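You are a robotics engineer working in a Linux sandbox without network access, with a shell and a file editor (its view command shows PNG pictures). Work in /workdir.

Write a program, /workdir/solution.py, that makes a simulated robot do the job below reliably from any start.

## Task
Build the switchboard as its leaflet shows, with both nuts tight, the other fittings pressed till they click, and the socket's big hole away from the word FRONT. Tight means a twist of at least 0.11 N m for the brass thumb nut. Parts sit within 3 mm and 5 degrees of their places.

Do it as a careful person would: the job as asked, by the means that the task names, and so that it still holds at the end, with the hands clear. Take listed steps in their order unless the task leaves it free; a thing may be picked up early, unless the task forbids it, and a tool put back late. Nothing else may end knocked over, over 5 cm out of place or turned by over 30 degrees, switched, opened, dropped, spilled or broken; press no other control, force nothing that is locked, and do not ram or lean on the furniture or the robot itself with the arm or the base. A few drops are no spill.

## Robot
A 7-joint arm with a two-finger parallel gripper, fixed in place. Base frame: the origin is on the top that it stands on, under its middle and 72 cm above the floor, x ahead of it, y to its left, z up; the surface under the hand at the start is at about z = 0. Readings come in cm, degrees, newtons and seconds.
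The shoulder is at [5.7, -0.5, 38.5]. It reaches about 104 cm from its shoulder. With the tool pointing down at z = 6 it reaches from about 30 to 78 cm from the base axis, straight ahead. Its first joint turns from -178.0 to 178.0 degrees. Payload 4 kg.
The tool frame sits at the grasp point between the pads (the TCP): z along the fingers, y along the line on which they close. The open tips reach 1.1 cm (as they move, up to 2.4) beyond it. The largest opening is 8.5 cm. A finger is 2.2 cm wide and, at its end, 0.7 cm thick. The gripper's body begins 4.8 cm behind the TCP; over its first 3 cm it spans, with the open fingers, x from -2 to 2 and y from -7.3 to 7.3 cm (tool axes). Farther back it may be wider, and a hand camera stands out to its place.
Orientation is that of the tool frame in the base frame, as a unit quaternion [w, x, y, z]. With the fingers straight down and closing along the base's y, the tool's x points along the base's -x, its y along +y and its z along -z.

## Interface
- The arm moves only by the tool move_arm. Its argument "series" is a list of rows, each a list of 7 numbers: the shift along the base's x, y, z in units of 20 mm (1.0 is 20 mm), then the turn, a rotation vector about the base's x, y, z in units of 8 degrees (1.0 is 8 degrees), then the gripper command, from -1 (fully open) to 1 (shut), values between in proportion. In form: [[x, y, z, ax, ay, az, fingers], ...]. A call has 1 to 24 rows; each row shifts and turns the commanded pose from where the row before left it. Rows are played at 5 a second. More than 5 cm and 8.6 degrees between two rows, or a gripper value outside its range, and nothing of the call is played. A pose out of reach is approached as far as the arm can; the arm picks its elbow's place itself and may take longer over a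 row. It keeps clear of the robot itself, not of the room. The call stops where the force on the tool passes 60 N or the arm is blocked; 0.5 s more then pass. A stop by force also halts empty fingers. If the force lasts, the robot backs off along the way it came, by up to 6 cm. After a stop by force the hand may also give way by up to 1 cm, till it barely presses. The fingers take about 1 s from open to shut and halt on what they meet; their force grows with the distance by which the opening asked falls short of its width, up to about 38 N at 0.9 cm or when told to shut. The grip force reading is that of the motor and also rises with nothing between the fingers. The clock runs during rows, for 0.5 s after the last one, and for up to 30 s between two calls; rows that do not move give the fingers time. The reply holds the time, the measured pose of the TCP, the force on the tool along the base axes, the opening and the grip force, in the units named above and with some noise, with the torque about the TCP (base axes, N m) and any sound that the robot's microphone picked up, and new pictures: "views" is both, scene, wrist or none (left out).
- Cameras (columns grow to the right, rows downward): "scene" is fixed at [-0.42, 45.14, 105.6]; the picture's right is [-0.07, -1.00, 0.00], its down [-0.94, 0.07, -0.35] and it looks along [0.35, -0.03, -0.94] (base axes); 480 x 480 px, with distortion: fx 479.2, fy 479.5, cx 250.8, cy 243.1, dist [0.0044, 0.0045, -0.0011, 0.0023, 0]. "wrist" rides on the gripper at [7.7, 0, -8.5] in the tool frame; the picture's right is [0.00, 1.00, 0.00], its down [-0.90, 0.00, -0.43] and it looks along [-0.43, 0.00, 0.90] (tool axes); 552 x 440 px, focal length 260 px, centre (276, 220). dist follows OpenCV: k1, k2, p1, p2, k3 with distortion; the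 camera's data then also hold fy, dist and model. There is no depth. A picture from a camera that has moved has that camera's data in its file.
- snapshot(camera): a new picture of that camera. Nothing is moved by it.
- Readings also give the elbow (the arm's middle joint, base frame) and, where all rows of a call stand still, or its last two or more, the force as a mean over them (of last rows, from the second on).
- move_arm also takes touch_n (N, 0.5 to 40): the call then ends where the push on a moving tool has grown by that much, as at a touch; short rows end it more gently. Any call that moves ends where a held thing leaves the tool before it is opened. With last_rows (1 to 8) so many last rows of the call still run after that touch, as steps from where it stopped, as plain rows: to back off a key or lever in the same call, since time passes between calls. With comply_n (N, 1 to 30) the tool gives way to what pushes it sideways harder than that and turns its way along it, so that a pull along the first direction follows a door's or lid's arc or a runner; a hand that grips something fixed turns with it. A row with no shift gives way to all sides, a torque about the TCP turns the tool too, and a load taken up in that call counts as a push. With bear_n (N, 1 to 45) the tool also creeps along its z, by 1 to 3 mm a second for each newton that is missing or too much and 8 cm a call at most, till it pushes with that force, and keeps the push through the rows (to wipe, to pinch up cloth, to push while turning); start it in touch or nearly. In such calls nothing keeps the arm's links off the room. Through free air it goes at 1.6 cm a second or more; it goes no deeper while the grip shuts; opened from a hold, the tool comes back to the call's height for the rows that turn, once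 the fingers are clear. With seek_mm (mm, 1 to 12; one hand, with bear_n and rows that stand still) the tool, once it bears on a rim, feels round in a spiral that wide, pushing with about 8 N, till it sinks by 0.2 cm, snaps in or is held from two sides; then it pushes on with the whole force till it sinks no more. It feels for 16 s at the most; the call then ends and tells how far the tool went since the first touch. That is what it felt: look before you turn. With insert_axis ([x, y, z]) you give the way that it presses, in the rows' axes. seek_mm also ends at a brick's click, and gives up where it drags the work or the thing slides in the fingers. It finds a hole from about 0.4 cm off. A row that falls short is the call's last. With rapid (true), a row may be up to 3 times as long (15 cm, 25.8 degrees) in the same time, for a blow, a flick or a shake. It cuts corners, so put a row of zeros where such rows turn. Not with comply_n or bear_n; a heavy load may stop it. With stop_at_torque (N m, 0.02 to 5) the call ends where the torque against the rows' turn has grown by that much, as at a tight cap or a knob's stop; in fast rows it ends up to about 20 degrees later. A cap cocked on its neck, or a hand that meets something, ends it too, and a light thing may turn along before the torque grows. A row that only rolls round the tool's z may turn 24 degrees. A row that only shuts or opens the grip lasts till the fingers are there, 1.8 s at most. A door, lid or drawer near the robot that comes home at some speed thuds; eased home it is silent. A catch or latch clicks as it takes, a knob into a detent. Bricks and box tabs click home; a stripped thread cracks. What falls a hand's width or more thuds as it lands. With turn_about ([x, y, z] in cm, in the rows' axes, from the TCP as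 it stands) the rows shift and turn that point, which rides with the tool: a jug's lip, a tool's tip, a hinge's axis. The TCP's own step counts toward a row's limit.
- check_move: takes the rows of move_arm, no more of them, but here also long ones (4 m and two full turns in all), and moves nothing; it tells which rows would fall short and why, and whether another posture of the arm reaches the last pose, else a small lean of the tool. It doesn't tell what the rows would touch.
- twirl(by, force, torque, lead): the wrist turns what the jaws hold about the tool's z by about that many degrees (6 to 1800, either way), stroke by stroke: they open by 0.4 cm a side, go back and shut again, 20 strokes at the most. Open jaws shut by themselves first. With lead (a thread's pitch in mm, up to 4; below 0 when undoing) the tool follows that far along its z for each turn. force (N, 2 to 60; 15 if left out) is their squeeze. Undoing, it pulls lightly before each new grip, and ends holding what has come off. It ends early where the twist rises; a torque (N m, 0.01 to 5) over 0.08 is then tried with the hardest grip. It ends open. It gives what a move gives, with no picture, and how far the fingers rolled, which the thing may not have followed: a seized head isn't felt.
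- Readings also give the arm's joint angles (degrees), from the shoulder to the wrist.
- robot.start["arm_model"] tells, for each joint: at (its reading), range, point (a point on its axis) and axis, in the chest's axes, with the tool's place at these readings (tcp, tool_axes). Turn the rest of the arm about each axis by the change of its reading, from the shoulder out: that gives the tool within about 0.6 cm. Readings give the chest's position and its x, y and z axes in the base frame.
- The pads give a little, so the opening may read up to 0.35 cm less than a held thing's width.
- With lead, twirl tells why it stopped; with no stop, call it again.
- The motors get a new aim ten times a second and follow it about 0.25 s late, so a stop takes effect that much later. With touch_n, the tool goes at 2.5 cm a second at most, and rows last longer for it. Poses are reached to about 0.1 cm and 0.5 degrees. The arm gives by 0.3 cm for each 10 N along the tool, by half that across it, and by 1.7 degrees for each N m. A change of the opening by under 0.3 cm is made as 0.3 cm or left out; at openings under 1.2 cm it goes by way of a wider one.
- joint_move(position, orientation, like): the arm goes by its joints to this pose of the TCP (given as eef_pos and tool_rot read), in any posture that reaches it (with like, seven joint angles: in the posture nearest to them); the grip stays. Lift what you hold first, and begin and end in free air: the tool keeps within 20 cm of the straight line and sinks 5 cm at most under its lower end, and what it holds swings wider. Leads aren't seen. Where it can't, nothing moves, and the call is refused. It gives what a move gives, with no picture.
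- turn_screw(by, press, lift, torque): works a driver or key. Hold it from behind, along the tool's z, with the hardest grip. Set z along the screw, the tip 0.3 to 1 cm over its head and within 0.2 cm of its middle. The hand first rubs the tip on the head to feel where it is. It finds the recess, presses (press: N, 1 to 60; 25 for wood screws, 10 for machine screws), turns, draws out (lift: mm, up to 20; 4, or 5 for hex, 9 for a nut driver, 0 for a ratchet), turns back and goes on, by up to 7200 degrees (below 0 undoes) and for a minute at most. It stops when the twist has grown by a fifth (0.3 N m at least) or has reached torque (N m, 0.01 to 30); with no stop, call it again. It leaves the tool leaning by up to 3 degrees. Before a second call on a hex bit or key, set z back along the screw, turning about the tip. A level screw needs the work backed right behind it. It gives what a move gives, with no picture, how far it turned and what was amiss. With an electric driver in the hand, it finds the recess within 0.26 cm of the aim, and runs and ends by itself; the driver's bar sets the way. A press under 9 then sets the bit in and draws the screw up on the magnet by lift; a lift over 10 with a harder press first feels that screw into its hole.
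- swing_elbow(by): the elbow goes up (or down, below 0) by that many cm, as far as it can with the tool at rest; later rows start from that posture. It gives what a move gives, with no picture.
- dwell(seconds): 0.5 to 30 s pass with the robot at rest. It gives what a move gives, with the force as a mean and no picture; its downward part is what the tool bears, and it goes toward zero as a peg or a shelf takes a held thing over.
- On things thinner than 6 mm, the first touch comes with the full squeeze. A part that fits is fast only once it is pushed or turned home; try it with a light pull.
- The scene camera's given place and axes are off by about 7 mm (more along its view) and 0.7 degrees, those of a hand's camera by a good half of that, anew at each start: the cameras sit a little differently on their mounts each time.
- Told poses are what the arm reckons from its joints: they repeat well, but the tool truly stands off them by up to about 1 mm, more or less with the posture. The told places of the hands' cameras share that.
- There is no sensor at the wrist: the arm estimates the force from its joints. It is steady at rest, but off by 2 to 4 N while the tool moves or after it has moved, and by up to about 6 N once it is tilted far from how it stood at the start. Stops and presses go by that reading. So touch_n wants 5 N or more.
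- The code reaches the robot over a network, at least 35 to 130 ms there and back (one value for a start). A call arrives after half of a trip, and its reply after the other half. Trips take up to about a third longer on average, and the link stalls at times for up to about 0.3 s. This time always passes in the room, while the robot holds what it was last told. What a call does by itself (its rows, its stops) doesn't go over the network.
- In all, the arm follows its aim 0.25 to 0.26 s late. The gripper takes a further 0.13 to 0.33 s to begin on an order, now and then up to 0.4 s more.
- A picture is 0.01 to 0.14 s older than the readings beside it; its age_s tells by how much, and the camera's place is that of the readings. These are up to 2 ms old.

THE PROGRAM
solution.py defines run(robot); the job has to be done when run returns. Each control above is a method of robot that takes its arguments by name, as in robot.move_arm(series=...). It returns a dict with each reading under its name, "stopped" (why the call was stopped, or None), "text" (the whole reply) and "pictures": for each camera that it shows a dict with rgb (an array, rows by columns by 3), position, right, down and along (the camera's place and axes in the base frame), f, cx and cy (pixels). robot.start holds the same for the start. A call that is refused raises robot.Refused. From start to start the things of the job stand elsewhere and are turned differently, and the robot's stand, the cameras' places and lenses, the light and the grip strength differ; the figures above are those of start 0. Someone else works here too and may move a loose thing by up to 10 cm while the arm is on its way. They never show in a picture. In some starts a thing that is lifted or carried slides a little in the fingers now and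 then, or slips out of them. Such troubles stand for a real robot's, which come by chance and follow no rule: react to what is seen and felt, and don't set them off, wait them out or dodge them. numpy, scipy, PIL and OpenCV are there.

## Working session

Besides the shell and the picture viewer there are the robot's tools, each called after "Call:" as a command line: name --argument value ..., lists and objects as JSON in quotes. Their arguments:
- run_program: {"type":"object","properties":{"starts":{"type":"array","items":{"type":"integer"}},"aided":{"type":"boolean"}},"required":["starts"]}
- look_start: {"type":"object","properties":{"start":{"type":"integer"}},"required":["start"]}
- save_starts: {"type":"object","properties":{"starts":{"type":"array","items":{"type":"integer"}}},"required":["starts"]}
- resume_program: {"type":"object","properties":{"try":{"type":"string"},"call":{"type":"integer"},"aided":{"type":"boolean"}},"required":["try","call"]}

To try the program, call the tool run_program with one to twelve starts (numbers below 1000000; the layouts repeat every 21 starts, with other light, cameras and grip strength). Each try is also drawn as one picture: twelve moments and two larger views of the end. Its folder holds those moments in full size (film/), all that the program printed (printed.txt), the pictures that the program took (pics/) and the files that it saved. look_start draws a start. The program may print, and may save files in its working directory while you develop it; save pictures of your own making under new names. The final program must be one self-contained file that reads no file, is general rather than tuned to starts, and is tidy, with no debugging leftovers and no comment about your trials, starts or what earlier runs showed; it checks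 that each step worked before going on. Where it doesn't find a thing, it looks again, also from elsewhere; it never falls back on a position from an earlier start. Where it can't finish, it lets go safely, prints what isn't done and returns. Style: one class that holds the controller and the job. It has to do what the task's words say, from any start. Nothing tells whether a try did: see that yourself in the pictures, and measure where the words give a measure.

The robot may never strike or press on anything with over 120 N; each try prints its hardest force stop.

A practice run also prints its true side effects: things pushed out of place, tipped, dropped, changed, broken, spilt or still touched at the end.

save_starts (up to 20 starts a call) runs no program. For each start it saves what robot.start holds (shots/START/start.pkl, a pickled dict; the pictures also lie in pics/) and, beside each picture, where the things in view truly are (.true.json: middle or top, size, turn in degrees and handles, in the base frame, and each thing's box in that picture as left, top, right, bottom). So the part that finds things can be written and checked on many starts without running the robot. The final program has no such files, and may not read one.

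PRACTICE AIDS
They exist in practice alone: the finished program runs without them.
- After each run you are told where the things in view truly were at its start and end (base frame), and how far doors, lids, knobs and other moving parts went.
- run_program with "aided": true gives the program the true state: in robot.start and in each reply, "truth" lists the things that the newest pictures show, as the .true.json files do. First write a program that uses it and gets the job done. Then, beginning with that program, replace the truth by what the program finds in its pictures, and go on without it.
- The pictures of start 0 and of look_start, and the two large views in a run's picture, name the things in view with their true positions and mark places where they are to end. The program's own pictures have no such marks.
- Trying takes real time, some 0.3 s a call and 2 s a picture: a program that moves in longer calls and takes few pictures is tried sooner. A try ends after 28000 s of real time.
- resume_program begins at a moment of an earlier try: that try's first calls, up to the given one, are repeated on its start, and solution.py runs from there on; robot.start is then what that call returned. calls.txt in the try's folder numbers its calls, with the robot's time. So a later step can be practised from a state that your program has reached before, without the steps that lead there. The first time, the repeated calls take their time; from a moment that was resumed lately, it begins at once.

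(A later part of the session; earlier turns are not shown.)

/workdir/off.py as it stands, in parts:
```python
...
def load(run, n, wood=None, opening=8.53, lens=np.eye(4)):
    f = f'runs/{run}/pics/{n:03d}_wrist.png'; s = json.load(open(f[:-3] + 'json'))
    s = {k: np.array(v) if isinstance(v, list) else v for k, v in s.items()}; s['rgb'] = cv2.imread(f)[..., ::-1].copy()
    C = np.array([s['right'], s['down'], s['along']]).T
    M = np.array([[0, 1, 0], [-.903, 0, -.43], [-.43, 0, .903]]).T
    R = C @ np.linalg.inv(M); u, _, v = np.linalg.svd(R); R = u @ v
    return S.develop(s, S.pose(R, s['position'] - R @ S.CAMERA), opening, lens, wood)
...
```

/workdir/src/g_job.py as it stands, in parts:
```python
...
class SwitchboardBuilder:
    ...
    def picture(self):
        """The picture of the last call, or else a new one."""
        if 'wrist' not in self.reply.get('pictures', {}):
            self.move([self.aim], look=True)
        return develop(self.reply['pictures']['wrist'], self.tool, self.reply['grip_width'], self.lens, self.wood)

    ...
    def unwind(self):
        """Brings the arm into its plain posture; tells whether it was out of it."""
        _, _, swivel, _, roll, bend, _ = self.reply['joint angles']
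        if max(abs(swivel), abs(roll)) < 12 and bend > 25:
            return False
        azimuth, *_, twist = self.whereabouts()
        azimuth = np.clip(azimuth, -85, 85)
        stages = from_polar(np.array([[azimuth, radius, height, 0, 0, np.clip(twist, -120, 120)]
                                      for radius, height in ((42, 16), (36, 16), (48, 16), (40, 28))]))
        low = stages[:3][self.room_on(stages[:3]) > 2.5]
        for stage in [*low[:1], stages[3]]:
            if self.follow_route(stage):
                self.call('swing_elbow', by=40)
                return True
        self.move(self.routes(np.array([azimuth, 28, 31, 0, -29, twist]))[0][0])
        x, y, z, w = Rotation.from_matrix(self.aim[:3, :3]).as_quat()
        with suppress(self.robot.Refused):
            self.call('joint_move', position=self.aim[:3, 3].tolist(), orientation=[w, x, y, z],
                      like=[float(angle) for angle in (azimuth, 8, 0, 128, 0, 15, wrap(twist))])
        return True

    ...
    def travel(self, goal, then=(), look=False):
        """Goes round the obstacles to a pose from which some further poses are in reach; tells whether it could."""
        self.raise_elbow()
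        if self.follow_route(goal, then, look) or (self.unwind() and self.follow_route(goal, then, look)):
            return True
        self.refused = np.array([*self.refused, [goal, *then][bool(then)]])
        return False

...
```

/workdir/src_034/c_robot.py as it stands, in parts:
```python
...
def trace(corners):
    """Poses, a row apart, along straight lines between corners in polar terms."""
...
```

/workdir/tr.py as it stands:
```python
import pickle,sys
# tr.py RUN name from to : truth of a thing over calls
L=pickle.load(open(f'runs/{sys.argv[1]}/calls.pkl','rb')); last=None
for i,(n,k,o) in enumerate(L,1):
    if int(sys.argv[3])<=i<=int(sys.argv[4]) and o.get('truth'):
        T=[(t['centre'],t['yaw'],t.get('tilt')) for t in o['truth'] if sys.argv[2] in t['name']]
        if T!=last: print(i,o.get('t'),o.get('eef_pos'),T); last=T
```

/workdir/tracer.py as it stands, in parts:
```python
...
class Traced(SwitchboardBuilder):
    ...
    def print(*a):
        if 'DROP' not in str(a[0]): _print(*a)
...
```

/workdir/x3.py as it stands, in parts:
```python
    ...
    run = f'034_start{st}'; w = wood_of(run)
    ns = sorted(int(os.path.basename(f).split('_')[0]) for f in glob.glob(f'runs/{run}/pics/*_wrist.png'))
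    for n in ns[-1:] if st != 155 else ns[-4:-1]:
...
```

Call:
run_program --starts '[160,161,162,163,164,165,166,167]' --aided true

```text
start 160: the program ran to its end; ended at 1840 s after 868 calls; force stops 0; side effects: none; picture: runs/036_start160/film.png
truly, at the start (base frame, cm): switchboard base middle [27.8, 32.0, 3.7], turned -82.0 degrees; terminal block middle [40.9, 63.1, 0.8], turned 12.0 degrees; brass thumb nut middle [16.1, 18.7, 0.5], turned -57.0 degrees; rocker module middle [23.9, 58.2, 1.1], turned 28.0 degrees; rocker module middle [31.3, 54.4, 1.1], turned -85.0 degrees; rocker module middle [48.6, 7.3, 1.1], turned -121.0 degrees; fan regulator module middle [40.1, 50.9, 2.3], turned -107.0 degrees; red indicator module middle [32.9, 4.8, 1.1], turned 113.0 degrees; black charger module middle [25.1, 76.7, 1.1], turned 1.0 degrees; cover plate middle [40.3, 31.5, 0.7], turned -88.0 degrees; regulator knob middle [51.1, 69.1, 0.8], turned 124.0 degrees; switchboard leaflet middle [56.3, 38.0, 13.3], turned -88.0 degrees; steel thumb nut middle [34.8, -1.5, 0.5], turned -90.0 degrees; ball top middle [38.8, -7.2, 1.6], turned -90.0 degrees; steel thumb nut middle [28.8, -1.5, 0.5], turned -90.0 degrees; shaft sleeve middle [30.8, -7.5, 1.7], turned -90.0 degrees
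truly, at the end (base frame, cm): switchboard base middle [27.0, 32.0, 3.7], turned -79.0 degrees; grid frame middle [26.9, 32.1, 6.0], turned -79.0 degrees; brass thumb nut middle [32.5, 31.6, 0.5], turned -74.0 degrees; rocker module middle [25.6, 39.0, 6.2], turned -79.0 degrees; rocker module middle [25.1, 41.3, 6.2], turned -80.0 degrees; rocker module middle [26.0, 36.7, 6.2], turned -79.0 degrees; fan regulator module middle [26.7, 33.2, 6.5], turned -79.0 degrees; red indicator module middle [27.4, 29.7, 6.1], turned -79.0 degrees; socket module middle [28.0, 26.3, 6.0], turned -79.0 degrees; black charger module middle [28.7, 22.8, 6.0], turned -79.0 degrees; cover plate middle [26.9, 32.1, 7.1], turned -79.0 degrees; regulator knob middle [26.7, 33.2, 8.6], turned -106.0 degrees; switchboard leaflet middle [56.3, 38.0, 13.3], turned -88.0 degrees
Setback: the nut is not fast.
Setback: the nut is not fast.
FAILED ('nut', -12.4)
Setback: the fingers met something on the way to the nut.
Setback: the fingers met something on the way to the nut.
FAILED ('nut', 12.4)
Setback: the rocker does not go in.
The switchboard is built.
t 1839.8 calls 868

start 161: the program ran to its end; ended at 2553 s after 1182 calls; force stops 0; side effects: none; picture: runs/036_start161/film.png
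truly, at the start (base frame, cm): switchboard base middle [26.2, 39.7, 3.7], turned -90.0 degrees; grid frame middle [16.6, 36.2, 0.4], turned -87.0 degrees; terminal block middle [18.4, 65.6, 0.8], turned 55.0 degrees; brass thumb nut middle [18.7, 55.8, 0.5], turned 6.0 degrees; brass thumb nut middle [27.9, 20.3, 0.5], turned 123.0 degrees; rocker module middle [1.6, 52.5, 1.1], turned -5.0 degrees; rocker module middle [2.3, 67.0, 1.1], turned 129.0 degrees; rocker module middle [5.2, 26.9, 1.1], turned 172.0 degrees; fan regulator module middle [30.6, 76.7, 2.3], turned -132.0 degrees; red indicator module middle [32.5, 11.9, 1.1], turned 147.0 degrees; socket module middle [36.3, 56.8, 1.8], turned 67.0 degrees; black charger module middle [29.4, 65.3, 1.1], turned 77.0 degrees; cover plate middle [35.9, 35.5, 0.7], turned -90.0 degrees; regulator knob middle [46.8, 68.5, 0.8], turned 61.0 degrees
truly, at the end (base frame, cm): switchboard base middle [26.3, 39.6, 3.7], turned -90.0 degrees; grid frame middle [26.3, 39.7, 6.0], turned -89.0 degrees; rocker module middle [26.1, 49.0, 6.1], turned -89.0 degrees; rocker module middle [26.2, 46.7, 6.1], turned 91.0 degrees; rocker module middle [26.2, 44.4, 6.1], turned -89.0 degrees; fan regulator module middle [26.3, 40.8, 6.5], turned -89.0 degrees; red indicator module middle [26.4, 37.3, 6.1], turned -89.0 degrees; socket module middle [26.4, 33.9, 6.0], turned -89.0 degrees; black charger module middle [26.5, 30.3, 6.0], turned 91.0 degrees; cover plate middle [26.3, 39.6, 7.1], turned -89.0 degrees; regulator knob middle [26.3, 40.8, 8.6], turned 57.0 degrees; switchboard leaflet middle [51.7, 40.5, 13.3], turned -93.0 degrees; steel thumb nut middle [23.8, 3.5, 0.5], turned -90.0 degrees
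Setback: the grid does not go down.
Setback: the nut is not in sight.
Setback: the nut is not in sight.
Setback: the nut is not in sight.
FAILED ('nut', 12.4)
Setback: the rocker slipped out of the fingers.
Setback: the rocker slipped out of the fingers.
In place, but no click was heard: rocker, rocker, rocker, regulator, indicator, socket, charger, cover.
t 2553.2 calls 1182

start 162: the program ran to its end; ended at 2547 s after 1021 calls; force stops 0; side effects: none; picture: runs/036_start162/film.png
truly, at the start (base frame, cm): switchboard base middle [31.1, 37.4, 3.7], turned -89.0 degrees; grid frame middle [17.5, 41.7, 0.4], turned -96.0 degrees; terminal block middle [38.1, 68.0, 0.8], turned -56.0 degrees; brass thumb nut middle [17.6, 61.8, 0.5], turned -116.0 degrees; brass thumb nut middle [20.0, 23.5, 0.5], turned 90.0 degrees; rocker module middle [40.5, 59.1, 1.1], turned 160.0 degrees; rocker module middle [24.1, 67.1, 1.1], turned 143.0 degrees; rocker module middle [44.9, 11.0, 1.1], turned 177.0 degrees; fan regulator module middle [35.4, 77.1, 2.3], turned -24.0 degrees; red indicator module middle [35.3, 14.0, 1.1], turned 16.0 degrees; socket module middle [18.2, 75.2, 1.8], turned 83.0 degrees; black charger module middle [43.5, 81.7, 1.1], turned 127.0 degrees; cover plate middle [40.8, 40.0, 0.7], turned -90.0 degrees; regulator knob middle [34.2, 57.8, 0.8], turned 11.0 degrees; ball top middle [38.8, 2.8, 1.6], turned -90.0 degrees; steel thumb nut middle [34.8, 8.5, 0.5], turned -90.0 degrees
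truly, at the end (base frame, cm): switchboard base middle [30.8, 37.2, 3.7], turned -89.0 degrees; grid frame middle [30.8, 37.2, 6.0], turned -89.0 degrees; rocker module middle [30.7, 44.3, 6.2], turned -89.0 degrees; rocker module middle [30.8, 41.9, 6.2], turned 91.0 degrees; rocker module middle [17.4, 28.2, 1.1], turned 157.0 degrees; fan regulator module middle [30.8, 38.4, 6.5], turned -89.0 degrees; red indicator module middle [30.8, 34.9, 6.1], turned -89.0 degrees; socket module middle [30.9, 31.3, 6.0], turned -89.0 degrees; black charger module middle [30.9, 27.8, 6.0], turned -89.0 degrees; cover plate middle [30.8, 37.2, 7.1], turned -89.0 degrees; regulator knob middle [36.0, 46.4, 1.4], turned -67.0 degrees; switchboard leaflet middle [57.0, 46.3, 13.3], turned -92.0 degrees; steel thumb nut middle [28.8, 8.5, 0.5], turned -90.0 degrees; steel thumb nut middle [34.8, 8.5, 0.5], turned -90.0 degrees; dust washer middle [22.3, 3.5, 0.6], turned -90.0 degrees; shaft sleeve middle [30.8, 2.5, 1.7], turned -90.0 degrees
Setback: the grid slipped out of the fingers.
Setback: the nut slipped out of the fingers.
Setback: the rocker slipped out of the fingers.
Setback: the rocker slipped out of the fingers.
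FAILED ('rocker', -9.4)
Setback: the knob is not in sight.
Setback: the knob is not in sight.
FAILED ('knob', -1.175)
The switchboard is built.
t 2546.6 calls 1021

start 163: the program ran to its end; ended at 2622 s after 1069 calls; force stops 0; side effects: as sleeve tipped; as sleeve was pushed out of place; picture: runs/036_start163/film.png
truly, at the start (base frame, cm): switchboard base middle [30.5, 44.1, 3.7], turned -94.0 degrees; grid frame middle [20.0, 47.2, 0.4], turned -87.0 degrees; terminal block middle [40.8, 74.5, 0.8], turned 43.0 degrees; brass thumb nut middle [12.0, 61.3, 0.5], turned -107.0 degrees; brass thumb nut middle [11.1, 30.8, 0.5], turned -56.0 degrees; rocker module middle [29.9, 85.4, 1.1], turned -32.0 degrees; rocker module middle [13.6, 70.2, 1.1], turned 175.0 degrees; rocker module middle [35.5, 22.5, 1.1], turned -21.0 degrees; fan regulator module middle [40.6, 83.4, 2.3], turned 179.0 degrees; red indicator module middle [50.6, 27.2, 1.1], turned 163.0 degrees; socket module middle [7.1, 48.5, 1.8], turned 53.0 degrees; black charger module middle [20.2, 76.7, 1.1], turned -4.0 degrees; cover plate middle [40.8, 44.5, 0.7], turned -92.0 degrees; regulator knob middle [39.5, 62.6, 0.8], turned 34.0 degrees; switchboard leaflet middle [56.7, 56.8, 13.3], turned -88.0 degrees; steel thumb nut middle [34.8, 13.5, 0.5], turned -90.0 degrees
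truly, at the end (base frame, cm): switchboard base middle [30.7, 44.0, 3.7], turned -94.0 degrees; grid frame middle [30.8, 44.1, 6.0], turned -94.0 degrees; terminal block middle [46.7, 19.0, 2.7], turned 79.0 degrees; rocker module middle [31.1, 48.8, 6.2], turned 86.0 degrees; rocker module middle [31.4, 53.5, 6.2], turned 86.0 degrees; rocker module middle [31.2, 51.1, 6.2], turned -93.0 degrees; fan regulator module middle [30.8, 45.3, 6.5], turned -93.0 degrees; red indicator module middle [30.6, 41.7, 6.1], turned -93.0 degrees; socket module middle [30.4, 38.2, 6.0], turned -93.0 degrees; black charger module middle [30.2, 34.7, 6.0], turned 87.0 degrees; cover plate middle [30.8, 44.1, 7.1], turned -94.0 degrees; regulator knob middle [30.8, 45.3, 8.6], turned -119.0 degrees; steel thumb nut middle [28.8, 13.5, 0.5], turned -90.0 degrees; steel thumb nut middle [34.8, 13.5, 0.5], turned -90.0 degrees; dust washer middle [20.6, 8.3, 0.6], turned -89.0 degrees; switchboard leaflet middle [56.7, 56.8, 13.3], turned -88.0 degrees
Setback: the terminal slipped out of the fingers.
Setback: the terminal could not be taken.
FAILED ('terminal', 0)
Setback: the fingers met something on the way to the rocker.
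Setback: the rocker slipped out of the fingers.
Setback: the rocker slipped out of the fingers.
The switchboard is built.
t 2621.9 calls 1069

start 164: the program ran to its end; ended at 3149 s after 982 calls; force stops 0; side effects: none; picture: runs/036_start164/film.png
truly, at the start (base frame, cm): switchboard base middle [30.9, -26.9, 3.7], turned -180.0 degrees; grid frame middle [26.6, -13.2, 0.4], turned 176.0 degrees; terminal block middle [54.1, -37.1, 0.8], turned -94.0 degrees; brass thumb nut middle [46.6, -12.7, 0.5], turned -56.0 degrees; brass thumb nut middle [4.4, -20.5, 0.5], turned -177.0 degrees; rocker module middle [74.1, -30.9, 1.1], turned -40.0 degrees; rocker module middle [61.4, -15.5, 1.1], turned 10.0 degrees; rocker module middle [7.0, -47.6, 1.1], turned 123.0 degrees; fan regulator module middle [65.3, -29.2, 2.3], turned -97.0 degrees; red indicator module middle [4.2, -26.3, 1.1], turned -129.0 degrees; socket module middle [66.8, -40.7, 1.8], turned 125.0 degrees; black charger module middle [57.6, -27.5, 1.1], turned 75.0 degrees; cover plate middle [31.9, -37.3, 0.7], turned -179.0 degrees; regulator knob middle [50.8, -27.5, 0.8], turned 143.0 degrees; switchboard leaflet middle [39.0, -52.3, 13.3], turned -179.0 degrees
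truly, at the end (base frame, cm): switchboard base middle [30.9, -26.7, 3.7], turned 178.0 degrees; grid frame middle [30.8, -26.6, 6.0], turned 178.0 degrees; rocker module middle [35.6, -26.8, 6.1], turned -2.0 degrees; rocker module middle [37.8, -26.9, 6.1], turned 178.0 degrees; rocker module middle [40.3, -27.0, 6.1], turned 178.0 degrees; fan regulator module middle [31.9, -26.7, 6.5], turned 178.0 degrees; red indicator module middle [28.4, -26.6, 6.1], turned 178.0 degrees; socket module middle [25.0, -26.5, 6.0], turned 178.0 degrees; black charger module middle [21.5, -26.3, 6.0], turned 178.0 degrees; cover plate middle [31.0, -26.6, 7.1], turned 178.0 degrees; regulator knob middle [31.9, -26.7, 8.6], turned 146.0 degrees; switchboard leaflet middle [39.0, -52.3, 13.3], turned -179.0 degrees
Setback: the nut slipped out of the fingers.
Setback: the nut does not run down its stud.
Setback: the nut does not run down its stud.
FAILED ('nut', 12.4)
Setback: the cover could not be lined up.
In place, but no click was heard: rocker, rocker, rocker, regulator, indicator, socket, charger, cover.
t 3148.6 calls 982

start 165: the program ran to its end; ended at 1648 s after 679 calls; force stops 0; side effects: none; picture: runs/036_start165/film.png
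truly, at the start (base frame, cm): switchboard base middle [25.5, 38.4, 3.7], turned -88.0 degrees; grid frame middle [11.7, 35.4, 0.4], turned -82.0 degrees; terminal block middle [23.4, 79.2, 0.8], turned 104.0 degrees; brass thumb nut middle [13.6, 63.5, 0.5], turned -75.0 degrees; brass thumb nut middle [14.5, 15.7, 0.5], turned -112.0 degrees; rocker module middle [36.2, 55.6, 1.1], turned 144.0 degrees; rocker module middle [37.5, 64.7, 1.1], turned 100.0 degrees; rocker module middle [41.4, 14.1, 1.1], turned 27.0 degrees; fan regulator module middle [11.3, 56.2, 2.3], turned -145.0 degrees; red indicator module middle [30.2, 10.7, 1.1], turned 27.0 degrees; socket module middle [36.4, 81.3, 1.8], turned -23.0 degrees; black charger module middle [30.7, 67.1, 1.1], turned -154.0 degrees; cover plate middle [36.1, 33.0, 0.7], turned -94.0 degrees; regulator knob middle [26.2, 60.1, 0.8], turned -39.0 degrees; switchboard leaflet middle [51.9, 42.0, 13.3], turned -90.0 degrees
truly, at the end (base frame, cm): switchboard base middle [25.5, 38.4, 3.7], turned -88.0 degrees; grid frame middle [25.5, 38.5, 6.0], turned -88.0 degrees; rocker module middle [25.3, 45.5, 6.2], turned 92.0 degrees; rocker module middle [25.3, 43.1, 6.2], turned -88.0 degrees; rocker module middle [25.2, 47.8, 6.2], turned 93.0 degrees; fan regulator module middle [25.5, 39.6, 6.5], turned -88.0 degrees; red indicator module middle [25.6, 36.1, 6.1], turned 93.0 degrees; socket module middle [25.8, 32.6, 6.0], turned -87.0 degrees; black charger module middle [25.9, 29.1, 6.0], turned -88.0 degrees; cover plate middle [25.5, 38.5, 7.1], turned -88.0 degrees; regulator knob middle [25.5, 39.6, 8.6], turned -35.0 degrees; switchboard leaflet middle [51.9, 42.0, 13.3], turned -90.0 degrees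; steel thumb nut middle [23.8, 3.5, 0.5], turned -90.0 degrees; steel thumb nut middle [29.8, 3.5, 0.5], turned -90.0 degrees
The switchboard is built.
t 1647.8 calls 679

start 166: the program ran to its end; ended at 514 s after 222 calls; force stops 0; side effects: none; picture: runs/036_start166/film.png
truly, at the start (base frame, cm): switchboard base middle [30.3, 35.0, 3.7], turned -90.0 degrees; grid frame middle [8.6, 40.4, 0.4], turned 94.0 degrees; terminal block middle [42.3, 76.3, 0.8], turned -31.0 degrees; brass thumb nut middle [20.3, 42.5, 0.5], turned 108.0 degrees; brass thumb nut middle [19.4, 20.9, 0.5], turned 139.0 degrees; rocker module middle [7.0, 60.0, 1.1], turned 30.0 degrees; rocker module middle [18.0, 51.1, 1.1], turned -23.0 degrees; rocker module middle [28.5, 9.6, 1.1], turned 54.0 degrees; fan regulator module middle [51.0, 72.9, 2.3], turned -165.0 degrees; red indicator module middle [35.8, 12.0, 1.1], turned 11.0 degrees; socket module middle [39.4, 53.6, 1.8], turned 128.0 degrees; black charger module middle [23.7, 60.9, 1.1], turned -25.0 degrees; cover plate middle [39.3, 32.6, 0.7], turned 91.0 degrees; regulator knob middle [19.6, 36.4, 0.8], turned 95.0 degrees; switchboard leaflet middle [57.4, 46.1, 13.3], turned -89.0 degrees; steel thumb nut middle [34.8, 3.5, 0.5], turned -90.0 degrees
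truly, at the end (base frame, cm): switchboard base middle [30.3, 35.0, 3.7], turned -90.0 degrees; grid frame middle [13.5, 40.5, 1.2], turned 121.0 degrees; terminal block middle [30.3, 35.0, 2.4], turned -90.0 degrees; brass thumb nut middle [20.3, 42.5, 0.5], turned 108.0 degrees; brass thumb nut middle [19.4, 20.9, 0.5], turned 139.0 degrees; rocker module middle [7.0, 60.0, 1.1], turned 30.0 degrees; rocker module middle [18.0, 51.1, 1.1], turned -23.0 degrees; rocker module middle [28.5, 9.6, 1.1], turned 54.0 degrees; fan regulator module middle [51.0, 72.9, 2.3], turned -165.0 degrees; red indicator module middle [35.8, 12.0, 1.1], turned 11.0 degrees; socket module middle [39.4, 53.6, 1.8], turned 128.0 degrees; black charger module middle [23.7, 60.9, 1.1], turned -25.0 degrees; cover plate middle [39.3, 32.6, 0.7], turned 91.0 degrees; regulator knob middle [19.6, 36.4, 0.8], turned 96.0 degrees; switchboard leaflet middle [57.4, 46.1, 13.3], turned -89.0 degrees; steel thumb nut middle [28.8, 3.5, 0.5], turned -90.0 degrees
Setback: the grid is not in sight.
Setback: the grid is not in sight.
FAILED ('grid', 0)
Not fitted: grid, nut, nut, rocker, rocker, rocker, regulator, indicator, socket, charger, cover, knob.
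t 514.3 calls 222

start 167: the program ran to its end; ended at 2504 s after 730 calls; force stops 0; side effects: none; picture: runs/036_start167/film.png
truly, at the start (base frame, cm): switchboard base middle [28.8, 27.5, 3.7], turned -90.0 degrees; grid frame middle [20.3, 25.0, 0.4], turned -90.0 degrees; terminal block middle [24.5, 51.8, 0.8], turned -86.0 degrees; brass thumb nut middle [31.4, 47.7, 0.5], turned 57.0 degrees; brass thumb nut middle [32.8, 2.4, 0.5], turned -102.0 degrees; rocker module middle [42.3, 63.0, 1.1], turned 87.0 degrees; rocker module middle [31.5, 54.7, 1.1], turned 59.0 degrees; rocker module middle [13.6, 31.5, 1.1], turned 167.0 degrees; fan regulator module middle [8.7, 45.4, 2.3], turned 69.0 degrees; red indicator module middle [53.1, 0.6, 1.1], turned -1.0 degrees; socket module middle [51.7, 61.6, 1.8], turned 122.0 degrees; black charger module middle [26.5, 69.5, 1.1], turned 81.0 degrees; cover plate middle [40.3, 24.6, 0.7], turned -89.0 degrees; regulator knob middle [41.1, 53.1, 0.8], turned -53.0 degrees
truly, at the end (base frame, cm): switchboard base middle [28.7, 27.7, 3.7], turned -90.0 degrees; grid frame middle [28.7, 27.8, 6.0], turned -90.0 degrees; rocker module middle [28.8, 32.5, 6.2], turned -90.0 degrees; rocker module middle [28.8, 34.9, 6.2], turned 89.0 degrees; rocker module middle [28.8, 37.2, 6.2], turned -90.0 degrees; fan regulator module middle [28.8, 29.0, 6.5], turned 90.0 degrees; red indicator module middle [28.7, 25.5, 6.1], turned -91.0 degrees; socket module middle [28.7, 21.9, 6.0], turned -90.0 degrees; black charger module middle [28.7, 18.4, 6.0], turned 89.0 degrees; cover plate middle [28.7, 27.8, 7.1], turned -91.0 degrees; regulator knob middle [28.8, 29.0, 8.6], turned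 -114.0 degrees; switchboard leaflet middle [56.5, 31.7, 13.3], turned -86.0 degrees
Setback: the nut does not run down its stud.
Setback: the nut does not run down its stud.
FAILED ('nut', -12.4)
The switchboard is built.
t 2503.5 calls 726
```

```bash
cd /workdir; for s in 160 161 162 163 164 165 167; do echo "-- $s"; grep -h "twirl\|tighten" runs/036_start$s/trace.txt | sed -E 's/ twirl \{\}//; s/F\[[^]]*\] //; s/fingers rolled: //; s/\.0 \| strokes: /\//; s/\| stopped: the twist at the wrist rose to the torque asked for/TORQUE/; s/ +#[0-9]+ //; s/tighten\(.*\) ->/T/; s/w[23]\.[0-9]+ //' | tr '\n' ';' | cut -c1-900; echo; done
```

```text
-- 160
z9.73 w0.0 0/0 | stopped: the jaws are shut, and hold nothing;z9.73 w0.0 0/0 | stopped: the jaws are shut, and hold nothing;#110 t217 T False ;z8.92 w0.0 270/2 | stopped: the grip shut on nothing;z9.13 w0.0 0/0 | stopped: the jaws are shut, and hold nothing;z9.13 w0.0 0/0 | stopped: the jaws are shut, and hold nothing;#258 t544 T False ;

-- 161
z9.44 450/4;z9.31 450/4;z9.36 450/4;z9.2 450/4;z9.19 380/4 TORQUE;#238 t630 T True ;

-- 162
z9.37 450/4;z9.22 450/4;z9.32 450/4;z9.15 450/4;z9.01 362/4 TORQUE;#204 t595 T True ;z9.26 450/4;z9.24 450/4;z9.1 450/4;z9.12 450/4;z9.0 366/5 TORQUE;#246 t866 T True ;

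-- 163
z9.35 450/4;z9.29 450/4;z9.18 450/4;z9.14 450/4;z9.11 356/4 TORQUE;#210 t636 T True ;z9.35 450/4;z9.3 450/4;z9.14 450/4;z9.22 450/4;z9.09 393/5 TORQUE;#253 t899 T True ;

-- 164
z9.33 450/4;z9.26 450/4;z9.13 450/4;z9.02 450/4;z9.07 375/4 TORQUE;#135 t439 T True ;z9.73 w0.0 150/2 | stopped: the grip shut on nothing;z9.43 450/4;z9.31 450/4;z9.2 450/4;z9.11 450/4;z9.05 450/4;z9.1 450/4;z9.08 450/4;z9.0 450/4;z9.03 450/4;z9.12 450/4;z9.1 450/4;z9.6 w1.92 -310/2 | stopped: it has come off its thread and is still held;!!t970 tighten: the nut does not run down its stud;z9.43 450/3;z9.29 450/4;z9.37 450/4;z9.19 450/4;z9.17 450/4;z8.96 450/4;z8.99 450/4;z9.04 450/4;z9.05 450/4;z9.09 450/4;z9.11 450/4;z9.09 450/4;z9.48 w1.92 -310/2 | stopped: it has come off its thread and is still held;!!t1496 tighten: the nut does not run down its stud;

-- 165
z9.42 450/4;z9.35 450/4;z9.09 450/4;z9.15 450/4;z9.08 337/4 TORQUE;#141 t440 T True ;z9.36 450/4;z9.22 450/4;z9.17 450/4;z9.17 450/4;z9.12 365/4 TORQUE;#184 t692 T True ;

-- 167
z9.45 450/4;z9.48 450/4;z9.36 450/4;z9.25 450/4;z9.23 450/4;z9.17 450/4;z9.23 450/4;z9.17 450/4;z9.26 450/4;z9.19 450/4;z9.2 450/4;z9.22 450/4;z9.57 w1.92 -310/2 | stopped: it has come off its thread and is still held;!!t701 tighten: the nut does not run down its stud;z9.4 450/3;z9.37 450/4;z9.24 450/4;z9.18 450/4;z9.04 450/4;z9.04 450/4;z8.99 450/4;z9.02 450/4;z9.06 450/4;z8.98 450/4;z9.07 450/4;z9.12 450/4;z9.47 w1.92 -300/2 | stopped: it has come off its thread and is still held;!!t1214 tighten: the nut does not run down its stud;z9.32 450/4;z9.3 450/4;z9.11 450/4;z9.14 450/4;z9.12 356/4 TORQUE;#225 t1481 T True ;
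```

```bash
cd /workdir && for s in 160 161 162 163 164 165 167; do echo "-- $s"; grep -h "TRUE ('nut\|DROP nut" runs/036_start$s/trace.txt | cut -c1-420; done; python3 - <<'E'
import pickle
L=pickle.load(open('/workdir/runs/036_start167/calls.pkl','rb'))
for n,k,o in L:
    T=[t for t in o.get('truth') or [] if 'brass' in t['name']]
    if T: print(T[0]); break
E
```

```text
-- 160
DROP nut row 6/12 at [-8.69 -1.56 11.18]
TRUE ('nut', -12.4) [([-20.1, 0.8, 0.5], 1), ([11.7, -13.4, 0.5], 0), ([33.5, -3.7, 0.5], 0), ([34.3, 2.3, 0.5], 0), ([11.6, -13.1, 3.7], 0), ([-2.9, -6.5, 0.5], 180), ([-3.0, -6.5, 3.8], 180), ([-12.3, -0.0, 7.8], 0), ([-12.2, -0.0, 6.9], 180), ([-20.3, 0.5, 3.7], 1), ([-12.2, 0.1, 9.2], 1), ([-13.1, -1.0, 7.7], 2), ([-13.4, -1.1, 7.4], 44), ([-11.9, 6.3, 0.5], 0), ([-12.4, -1.5, 6.9], 180)]
DROP nut row 5/13 at [ 4.39  4.13 10.05]
TRUE ('nut', 12.4) [([-11.9, 6.2, 0.5], 0), ([-12.3, -1.6, 6.9], 180), ([34.3, 2.7, 0.5], 0), ([33.5, -3.3, 0.5], 0), ([-12.0, 6.5, 3.8], 0), ([1.2, 4.7, 0.5], 0)]
-- 161
DROP nut row 4/15 at [ 9.04  3.32 11.87]
TRUE ('nut', -12.4) [([-16.0, -7.2, 0.5], 0), ([19.6, 1.6, 0.5], 0), ([36.3, 3.4, 0.5], 0), ([36.3, -2.6, 0.5], 0), ([19.2, 1.6, 3.7], 0), ([15.4, 2.8, 1.7], 0), ([-16.1, -7.2, 3.8], 0), ([-12.3, 0.2, 7.0], 0), ([-12.3, 0.2, 6.8], 0)]
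TRUE ('nut', 12.4) [([-12.4, 0.2, 6.8], 0), ([15.4, 2.8, 1.7], 0), ([36.3, 3.4, 0.5], 0), ([36.2, -2.6, 0.5], 0)]
-- 162
DROP nut row 1/12 at [ 9.9  -9.24  7.48]
TRUE ('nut', -12.4) [([-24.6, -12.8, 0.5], 0), ([13.4, -11.2, 0.5], 0), ([28.9, -2.8, 0.5], 0), ([13.1, -11.0, 3.8], 0), ([29.0, 3.2, 0.5], 0), ([9.6, -9.3, 0.5], 0), ([9.3, -9.3, 3.7], 0), ([-12.5, 0.1, 7.0], 0), ([-12.4, 0.2, 9.2], 0), ([-12.5, 0.1, 6.8], 0)]
DROP nut row 3/17 at [-18.09  -7.84  11.96]
TRUE ('nut', 12.4) [([-23.9, -12.4, 0.5], 0), ([-12.1, 0.3, 6.8], 0), ([28.9, -2.7, 0.5], 0), ([-24.5, -12.6, 3.8], 0), ([-23.8, -12.4, 3.8], 0), ([12.4, 0.1, 7.6], 0), ([29.1, 3.3, 0.5], 0), ([12.7, -0.1, 7.0], 0), ([12.7, -0.1, 6.8], 0)]
-- 163
DROP nut row 0/13 at [ 14.55 -18.15   6.76]
TRUE ('nut', -12.4) [([-15.5, -19.7, 0.5], 0), ([14.9, -18.4, 0.5], 0), ([30.9, 0.7, 0.5], 0), ([14.2, -18.1, 3.7], 0), ([14.6, -18.1, 0.5], 0), ([-12.2, 0.0, 7.0], 0), ([-12.2, 0.0, 6.8], 0)]
DROP nut row 6/15 at [ 0.39 -4.7   9.89]
TRUE ('nut', 12.4) [([-15.6, -19.7, 0.5], 0), ([-11.9, 0.1, 6.8], 0), ([-15.6, -19.7, 3.7], 0), ([-2.6, -6.7, 0.5], 0), ([30.9, 0.6, 0.5], 0), ([30.5, 6.6, 0.5], 0), ([-2.6, -6.7, 3.8], 0), ([12.8, 0.3, 7.0], 0), ([12.8, 0.3, 6.8], 0)]
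-- 164
DROP nut row 5/10 at [-12.43  -0.04  11.9 ]
TRUE ('nut', -12.4) [([-15.7, -14.2, 0.5], 0), ([26.5, -6.6, 0.5], 0), ([32.4, 2.7, 0.5], 0), ([-15.1, -12.5, 3.8], 1), ([-15.1, -12.4, 0.5], 1), ([32.4, -3.3, 0.5], 0), ([-12.5, 0.1, 9.0], 1), ([-12.4, -0.0, 7.0], 0), ([-12.4, -0.0, 6.8], 0)]
DROP nut row 7/12 at [12.4  -0.09 12.02]
TRUE ('nut', 12.4) [([-12.5, 0.0, 6.8], 0), ([26.4, -6.5, 0.5], 0), ([32.2, -3.2, 0.5], 0), ([32.2, 2.8, 0.5], 0), ([26.4, -5.8, 3.8], 0), ([18.9, -0.3, 0.5], 179), ([18.9, -0.4, 3.8], 179), ([12.4, 0.0, 8.1], 180), ([12.4, -0.3, 7.3], 179), ([12.3, 0.0, 6.9], 180), ([12.3, -0.3, 6.9], 180), ([12.3, -0.1, 10.4], 178), ([-12.9, -13.2, 2.9], 178), ([-12.8, -13.2, 0.5], 180), ([-12.8, -13.5, 3.7], 180)]
DROP nut row 6/13 at [18.45 13.87  7.43]
-- 165
DROP nut row 4/12 at [-4.02 -6.86  9.7 ]
TRUE ('nut', -12.4) [([-25.5, -10.9, 0.5], 0), ([22.2, -12.0, 0.5], 0), ([34.9, -3.2, 0.5], 0), ([35.1, 2.8, 0.5], 0), ([22.2, -10.9, 3.8], 0), ([8.4, -14.6, 2.9], 1), ([8.5, -14.6, 0.5], 0), ([8.2, -14.4, 3.8], 0), ([0.1, -8.8, 0.5], 0), ([0.1, -8.8, 3.8], 0), ([-12.3, 0.1, 8.2], 0), ([-12.3, -0.0, 7.0], 0), ([-12.3, -0.0, 6.8], 0)]
DROP nut row 0/17 at [-25.5  -10.89   9.17]
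TRUE ('nut', 12.4) [([-25.5, -10.9, 0.5], 0), ([-12.3, 0.0, 6.8], 0), ([-25.5, -10.8, 3.7], 0), ([12.5, -0.0, 7.0], 0), ([34.9, -3.2, 0.5], 0), ([35.1, 2.8, 0.5], 0), ([12.5, -0.0, 6.8], 0)]
-- 167
DROP nut row 3/8 at [-12.37  -0.01  11.91]
TRUE ('nut', -12.4) [([-19.9, 2.7, 0.5], 0), ([34.3, 6.0, 0.5], 0), ([-20.0, 2.7, 3.8], 0), ([-20.1, 1.9, 0.5], 180), ([25.4, 4.1, 0.5], 0), ([34.3, 0.0, 0.5], 0), ([-20.1, 1.8, 3.7], 180), ([-12.2, -0.0, 10.4], 178), ([-12.2, -0.0, 7.4], 178), ([-12.2, 0.1, 6.9], 180), ([-25.4, -8.4, 2.9], 177), ([-25.5, -8.3, 0.5], 180), ([-25.5, -8.3, 3.7], 180)]
DROP nut row 6/32 at [-4.13  4.37 10.31]
TRUE ('nut', 12.4) [([-12.3, -0.0, 7.4], 178), ([-12.3, 0.1, 6.9], 180), ([34.2, 6.0, 0.5], 0), ([25.2, 4.0, 0.5], 1), ([34.2, 0.0, 0.5], 0), ([25.4, 4.4, 3.8], 1), ([12.5, 0.0, 7.0], 0), ([12.5, 0.0, 6.8], 0)]
{'name': 'brass thumb nut', 'centre': [31.4, 47.7, 0.5], 'size': [2.1, 2.1, 0.9], 'yaw': 57.0, 'tilt': 0, 'foot_top_z': [0.0, 0.9]}
```

```bash
cd /workdir && cat > nc.py <<'E'
"""nc.py name maxdist run... : crops of a thing with its true tilt"""
import sys, pickle, glob, os, numpy as np, cv2
name, far = sys.argv[1], float(sys.argv[2]); A, B, C = [], [], []
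for run in sys.argv[3:]:
    L = pickle.load(open(f'runs/{run}/calls.pkl', 'rb'))
    names = sorted(glob.glob(f'runs/{run}/pics/*_wrist.png'), key=lambda f: int(os.path.basename(f).split('_')[0]))[1:]
    for n, (_, k, o) in enumerate(L, 1):
        if 'wrist' not in o.get('pictures', {}): continue
        f = names.pop(0); s = o['pictures']['wrist']
        for t in o.get('truth') or []:
            if name not in t['name']: continue
            d = np.array(t['centre']) - s['position']; z = d @ s['along']
            if 0 < z < far:
                u, v = d @ s['right'] / z * s['f'] + s['cx'], d @ s['down'] / z * s['f'] + s['cy']; h = 260 / z * t['size'][0]
                if abs(u - 276) > 120 or abs(v - 220) > 120: continue
                im = cv2.warpAffine(cv2.imread(f), np.array([[75 / h, 0, 75 - u * 75 / h], [0, 75 / h, 75 - v * 75 / h]]), (150, 150), flags=cv2.INTER_CUBIC)
                cv2.putText(im, f"{run[-3:]} {n} t{t.get('tilt')}", (3, 12), 0, .42, (0, 255, 0), 1)
                (A if t.get('tilt', 0) < 20 else B if t['tilt'] > 160 else C).append(im)
rows = []
for G in (A, B, C):
    if G: G = G[::max(1, len(G) // 8)][:8]; rows.append(np.hstack(G + [np.zeros_like(G[0])] * (8 - len(G))))
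cv2.imwrite('v/a.png', np.vstack(rows))
E
python3 nc.py "brass" 20 036_start160 036_start164 036_start167
```

```text
(no output)
```

View /workdir/v/a.png

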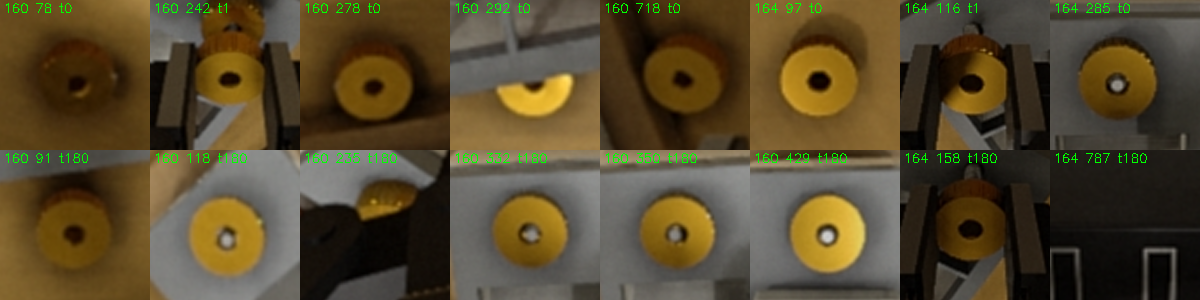

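```bash
cd /workdir && grep -B9 -m1 "jaws are shut" runs/036_start160/trace.txt | cut -c1-210; python3 - <<'E'
import pickle
L=pickle.load(open('/workdir/runs/036_start160/calls.pkl','rb'))
for i in range(103,110): n,k,o=L[i]; print(i+1,n,o.get('eef_pos'),o.get('grip_width'),o.get('ft_force'))
E
for s in 161 162 163 164 165 167; do awk '/===== \(.nut/{on=1} /===== \(.rock/{on=0} on && /insert\(\)/' runs/036_start$s/trace.txt | sed -E 's/.*insert\(\) -> //; s/left//' | tr '\n' ' '; echo; done
```

```text
#96 t195 take() -> True w2.04 [-0.08  0.    2.54] rot[-0.  0. -0.]
#98 t198 travel() -> True P[26.04 44.42 11.04][  0.   0. -58.] q[ 69  46   5  98  -6  36 -52] 
#98 t198 measure_hold(pic) -> True [-0.14 -0.06  2.61] rot[ 0.33 -0.01 -0.  ] nut[25.92 44.5   8.88] y-172.0 up1.00 ag0.70 tr1.06
#98 t198 follow_assembly([1]) -> True base[27.73 32.15  3.7 ] y-81.7 up1.00 ag0.55 tr1.08 grid[27.75 32.16  6.  ] y-81.7 up1.00 ag0.64 tr1.49
  #100 move_ {'touch_n': 10} z10.35 F[0.0, 0.0, 1.1] w2.04 
#102 t203 settle(P[26.07 44.38 10.36][ -0.  -0. -58.]) -> None err[ 0.02 -0.05 -0.01][0.06 0.22 0.19]
  #103 move_ {'touch_n': 7} z9.31 F[-0.9, 0.3, 0.5] w2.04 
#103 t205 insert() -> True left[ 0.03 -0.03 -0.15]
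#106 t209 settle(P[25.96 44.39  9.46][  0.   0. -57.]) -> None err[-0.06  0.06  0.05][ 0.12 -0.11 -0.27]
  #107 twirl {} z9.73 F[-0.8, 0.1, 1.1] w0.0 fingers rolled: 0.0 | strokes: 0 | stopped: the jaws are shut, and hold nothing
104 move_arm [26.1, 44.35, 9.32] 2.96 [-0.9, 0.0, 1.0]
105 move_arm [26.01, 44.38, 9.42] 2.96 [-1.2, 0.8, 1.0]
106 move_arm [25.9, 44.45, 9.51] 2.96 [0.4, -0.6, 0.7]
107 twirl [25.92, 44.34, 9.73] 0.0 [-0.8, 0.1, 1.1]
108 twirl [25.92, 44.35, 9.73] 0.0 [-0.7, 0.0, 0.9]
109 move_arm [25.92, 44.35, 9.73] 3.26 [-1.0, 0.1, 0.8]
110 move_arm [25.95, 44.4, 15.28] 3.26 [1.8, 0.8, -0.6]
True [ 0.03 -0.02  0.02] 
True [-0.03  0.02 -0.01] True [-0.16 -0.42 -0.26] 
True [0.   0.04 0.06] True [ 0.28 -0.29  0.03] 
True [ 0.01 -0.04  0.05] True [-0.01  0.01 -0.2 ] True [ 0.03  0.16 -0.32] 
True [-0.02 -0.03  0.04] True [ 0.02 -0.06  0.  ] 
True [ 0.06 -0.01 -0.12] True [-0.01 -0.02 -0.25] True [-0.02  0.   -0.02] 
```

```bash
cd /workdir && cat > seg.sh <<'E'
#!/bin/bash
# seg.sh RUN "pattern of step" [width] [n]: main events of one step
awk -v p="===== \\\\($2" '$0 ~ /^=====/{on=($0 ~ p)} on' runs/$1/trace.txt | grep -v "travel()\|swing\|follow_assembly\|^    [a-z]\|take_stock\|settle\|check \|^  #.*move_\|unwind" | sed -E 's/ +/ /g; s/ t[0-9]+ / /' | cut -c1-${3:-150} | head -${4:-40}
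E
chmod +x seg.sh; ./seg.sh 036_start163 "'terminal" 130 32; grep "TRUE ('term" runs/036_start163/trace.txt | cut -c1-600;  echo; ./seg.sh 036_start162 "'rocker', -9" 130 30; grep "TRUE ('knob\|DROP knob" runs/036_start162/trace.txt | cut -c1-300
```

```text
===== ('terminal', 0) t=39.1
#14 plan_grasp() -> grasp[ 69. 70. 3. -11. -21. -26.] fin0 p24 sk0 w2.2 c110 
#17 recognise() -> terminal[40.79 74.75 0.75] y42.6 up1.00 ag0.77 tr1.28 
#17 plan_grasp() -> grasp[ 69. 70. 3. -11. -21. -27.] fin0 p24 sk0 w2.2 c106 
#22 take() -> True w2.21 [-0.49 0. 2.92] rot[23.3 -0. -0. ]
#22 plan_set_down(0) -> P[56.98 19.07 2.87][-19. -15. -51.] 
!! #24 travel: the terminal slipped out of the fingers
#28 search(terminal, 0) -> None 
#28 plan_grasp() -> grasp[25. 40. 3. -0. 0. 38.] fin1 p0 sk0 w5.4 c3 
#30 recognise() -> terminal[42.73 16.8 0.75] y152.4 up1.00 ag0.73 tr1.23 
#30 plan_grasp() -> grasp[25. 40. 3. -0. 0. 38.] fin1 p0 sk0 w5.4 c2 
#35 take() -> True w5.41 [-0.02 -0. 2.72] rot[ 0. -0. -0.]
DROP terminal row 6/12 at [8.19 7.09 8.92]
!! #37 travel: DROP
#42 search(terminal, 0) -> None 
#42 plan_grasp() -> grasp[46. 61. 2. -8. 32. 13.] fin0 p-33 sk0 w5.4 c224 
#44 recognise() -> None 
#48 search(terminal, 0) -> None 
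#48 plan_grasp() -> grasp[45. 61. 2. -6. 32. 11.] fin0 p-33 sk0 w5.4 c227 
#50 recognise() -> None 
#54 search(terminal, 0) -> None 
#54 plan_grasp() -> grasp[45. 61. 2. -6. 32. 11.] fin0 p-33 sk0 w5.4 c227 
#56 recognise() -> terminal[38.65 27.15 0.75] y166.6 up-1.00 ag0.52 tr0.59 
#56 plan_grasp() -> grasp[ 50. 57. 2. -15. 30. 27.] fin0 p-33 sk0 w5.4 c223 
#62 take() -> False w6.14 
#62 plan_grasp() -> grasp[ 50. 57. 2. -15. 30. 27.] fin0 p-33 sk0 w5.4 c222 
#64 recognise() -> terminal[38.78 27.23 2.7 ] y166.0 up-0.00 ag0.89 tr1.42 
#64 plan_grasp() -> grasp[ 62. 32. 4. -30. -14. 116.] fin0 p-33 sk12 w2.2 c144 
#64 plan_grasp() -> grasp[ 62. 32. 4. -30. -14. 116.] fin0 p-33 sk12 w2.2 c144 
#67 plan_grasp() -> grasp[40. 43. 4. -0. -0. 36.] fin0 p0 sk0 w1.5 c203 
#69 recognise() -> terminal[38.81 27.27 2.7 ] y165.4 up-0.00 ag0.79 tr1.31 
#69 plan_grasp() -> grasp[40. 43. 4. -0. -0. 36.] fin0 p0 sk0 w1.5 c203 
TRUE ('terminal', 0) [([-31.0, 8.1, 0.8], 0), ([-30.1, 7.2, 4.0], 0), ([26.6, 14.1, 0.8], 0), ([26.6, 14.1, 4.0], 0), ([16.5, 11.6, 2.7], 88), ([16.5, 9.6, 2.7], 90), ([16.5, 9.5, 6.0], 90), ([23.5, 28.8, 6.0], 90), ([23.5, 28.8, 2.7], 90), ([24.0, 18.0, 5.4], 90), ([24.1, 18.0, 2.7], 90), ([24.0, 18.0, 2.7], 90)]

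===== ('rocker', -9.4) t=865.7
#246 plan_grasp() -> grasp[14. 50. 3. 2. 16. -5.] fin0 p-16 sk12 w4.5 c137 
#248 recognise() -> rocker[45.78 11.05 1.91] y-1.9 up1.00 ag0.63 tr1.11 
#248 plan_grasp() -> grasp[ 14. 45. 5. 2. 8. -16.] fin1 p-8 sk0 w4.5 c1 
#254 take() -> False w6.05 
#254 plan_grasp() -> grasp[ 14. 45. 5. 2. 8. -16.] fin1 p-8 sk0 w4.5 c1 
#256 recognise() -> rocker[43.88 10.55 1.1 ] y-2.0 up0.05 ag0.86 tr1.24 
#256 plan_grasp() -> grasp[14. 49. 3. 1. 16. -4.] fin0 p-16 sk12 w4.5 c134 
#261 take() -> True w4.68 [-2.72 0. 2.64] rot[54.17 -0. -0. ]
#261 plan_set_down(-9.4) -> P[10.29 38.46 3.43][71. -6. 85.] 
#261 plan_set_down(-9.4) -> P[15.46 29.58 3.43][ -30. 65. -155.] 
#267 plan_grasp() -> grasp[ 76. 33. 5. -6. 6. -136.] fin1 p8 sk0 w4.5 c7 
#270 recognise() -> rocker[16.41 28.45 1.92] y120.5 up1.00 ag0.86 tr1.42 
#270 plan_grasp() -> grasp[ 76. 34. 5. -6. 6. -136.] fin1 p8 sk0 w4.5 c5 
#275 take() -> True w4.46 [-0.01 0. 4.91] rot[ 7.97 -0. -0. ]
DROP rocker row 6/26 at [ 5.2 -14.12 7.56]
!! #277 travel: DROP
#282 search(rocker, -9.4) -> None 
#282 plan_grasp() -> grasp[ 96. 28. 3. -15. -4. 106.] fin0 p-16 sk0 w4.5 c133 
#285 recognise() -> rocker[12.42 31.12 1.1 ] y-158.0 up0.05 ag0.83 tr1.41 
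#285 plan_grasp() -> grasp[ 96. 28. 3. -15. -4. 106.] fin0 p-16 sk0 w4.5 c129 
#290 take() -> True w4.46 [-2.78 0. 2.69] rot[54.17 0. -0. ]
#290 plan_set_down(-9.4) -> P[15.44 29.61 3.51][ -30. 65. -155.] 
!! #292 travel: the rocker slipped out of the fingers
#298 search(rocker, -9.4) -> None 
#298 plan_grasp() -> grasp[84. 41. 3. 3. 8. 3.] fin0 p-8 sk0 w3.7 c205 
#300 recognise() -> rocker[ 8.33 36.84 1.1 ] y175.7 up0.05 ag0.81 tr1.39 
#300 plan_grasp() -> grasp[84. 41. 3. 3. 8. 2.] fin0 p-8 sk0 w3.7 c204 
#305 take() -> True w3.89 [0. 1.85 1.52] rot[ 0. -57.3 -0. ]
#305 plan_set_down(-9.4) -> P[16.47 28.34 2.6 ][3. 8. 3.] 
DROP knob row 7/12 at [-1.16 -0.07 13.83]
TRUE ('knob', -1.175) [([-20.5, 3.7, 0.8], 0), ([-20.5, 3.7, 4.0], 0), ([-9.1, 5.5, 1.4], 142)]
```

```bash
cd /workdir && ./seg.sh 036_start163 "'terminal" 125 200 | tail -n +33 | grep -v "plan_grasp" | head -24; ./seg.sh 036_start163 "'terminal" 125 200 | grep plan_grasp | tail -5; python3 tr.py 036_start163 sleeve 1 300 | cut -c1-110 | head; grep -h "hint grid" runs/036_start166/trace.txt | sort | uniq -c | sort -rn | head -4;  grep -h "hint knob" runs/036_start162/trace.txt | sort | uniq -c | sort -rn | head -3; grep -h "hint nut" runs/036_start161/trace.txt | sort | uniq -c | sort -rn | head -3
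```

```text
#74 take() -> True w1.54 [-0. 0.75 1.66] rot[ -0. -57.3 -0. ]
#74 plan_set_down(0) -> P[57.68 18.81 4.36][ 0. -0. 50.] 
#81 recognise() -> terminal[57.88 18.85 2.7 ] y-16.3 up0.00 ag0.88 tr1.28 
#86 search(terminal, 0) -> None 
#88 recognise() -> terminal[57.62 18.84 2.7 ] y-21.1 up0.00 ag0.78 tr1.21 
#93 take() -> True w1.47 [-0. -0.75 1.71] rot[ 0. 57.3 0. ]
#93 plan_set_down(0) -> P[46.79 19.02 4.41][ -0. -0. -35.] 
#100 recognise() -> terminal[46.74 19.07 2.7 ] y79.3 up0.00 ag0.88 tr1.47 
#103 recognise() -> terminal[46.67 19.17 2.7 ] y-100.4 up0.00 ag0.78 tr1.36 
#106 recognise() -> terminal[46.72 19.08 2.7 ] y78.9 up0.00 ag0.92 tr1.42 
#109 recognise() -> terminal[46.68 19.25 2.7 ] y-102.5 up0.00 ag0.76 tr1.35 
#112 recognise() -> terminal[46.74 19.1 2.7 ] y80.2 up0.00 ag0.82 tr1.41 
#115 recognise() -> terminal[46.68 19.24 2.7 ] y-101.4 up0.00 ag0.76 tr1.35 
#119 search(terminal, 0) -> None 
#121 recognise() -> terminal[46.71 19.1 2.7 ] y80.2 up0.00 ag0.81 tr1.40 
#124 recognise() -> terminal[46.67 19.04 2.7 ] y-97.7 up-0.00 ag0.77 tr1.36 
#126 recognise() -> terminal[46.69 19.18 2.7 ] y-101.2 up0.00 ag0.76 tr1.32 
#129 recognise() -> terminal[46.72 19.08 2.7 ] y79.7 up0.00 ag0.82 tr1.41 
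#132 recognise() -> terminal[46.65 19.21 2.7 ] y-101.9 up0.00 ag0.78 tr1.36 
#135 recognise() -> terminal[46.76 19.11 2.7 ] y78.7 up0.00 ag0.81 tr1.39 
#138 recognise() -> terminal[46.64 19.13 2.7 ] y-101.6 up0.00 ag0.77 tr1.36 
!! #138 complete: the terminal could not be taken
TRUE ('terminal', 0) [([-31.0, 8.1, 0.8], 0), ([-30.1, 7.2, 4.0], 0), ([26.6, 14.1, 0.8], 0), ([26.6, 14.1, 4.0], 0), ([16.5,
FAILED ('terminal', 0)
#132 plan_grasp() -> grasp[ 2. 37. 4. 32. -8. -104.] fin0 p-33 sk0 w2.2 c132 
#132 plan_grasp() -> grasp[ 2. 37. 4. 32. -8. -104.] fin0 p-33 sk0 w2.2 c132 
#135 plan_grasp() -> grasp[ 40. 58. 4. -21. 26. 39.] fin0 p-33 sk0 w2.2 c132 
#135 plan_grasp() -> grasp[ 40. 58. 4. -21. 26. 39.] fin0 p-33 sk0 w2.2 c132 
#138 plan_grasp() -> grasp[ 2. 37. 4. 32. -8. -104.] fin0 p-33 sk0 w2.2 c132 
1 1.4 [40.63, 36.11, 33.02] []
9 21.8 [28.09, 18.89, 31.99] [([30.8, 7.5, 1.7], -90.0, 0)]
12 33.5 [37.86, 41.01, 14.61] []
108 251.7 [31.17, 9.44, 10.02] [([30.8, 7.5, 1.7], -90.0, 0)]
109 254.3 [47.53, 23.95, 10.05] []
     12     hint grid[50.75 51.84  0.4 ] y89.8 up1.00 ag0.43 tr0.18
     11     hint grid[50.84 40.13  0.4 ] y-88.5 up1.00 ag0.45 tr0.22
      4     hint grid[50.56 52.59  0.4 ] y91.0 up1.00 ag0.48 tr0.29
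     26     hint knob[34.52  8.51  0.75] y6.8 up-1.00 ag0.32 tr0.54
     26     hint knob[28.7   8.38  0.75] y-8.4 up-1.00 ag0.32 tr0.44
     10     hint knob[49.15  4.46  1.32] y3.4 up0.00 ag0.56 tr0.12
```

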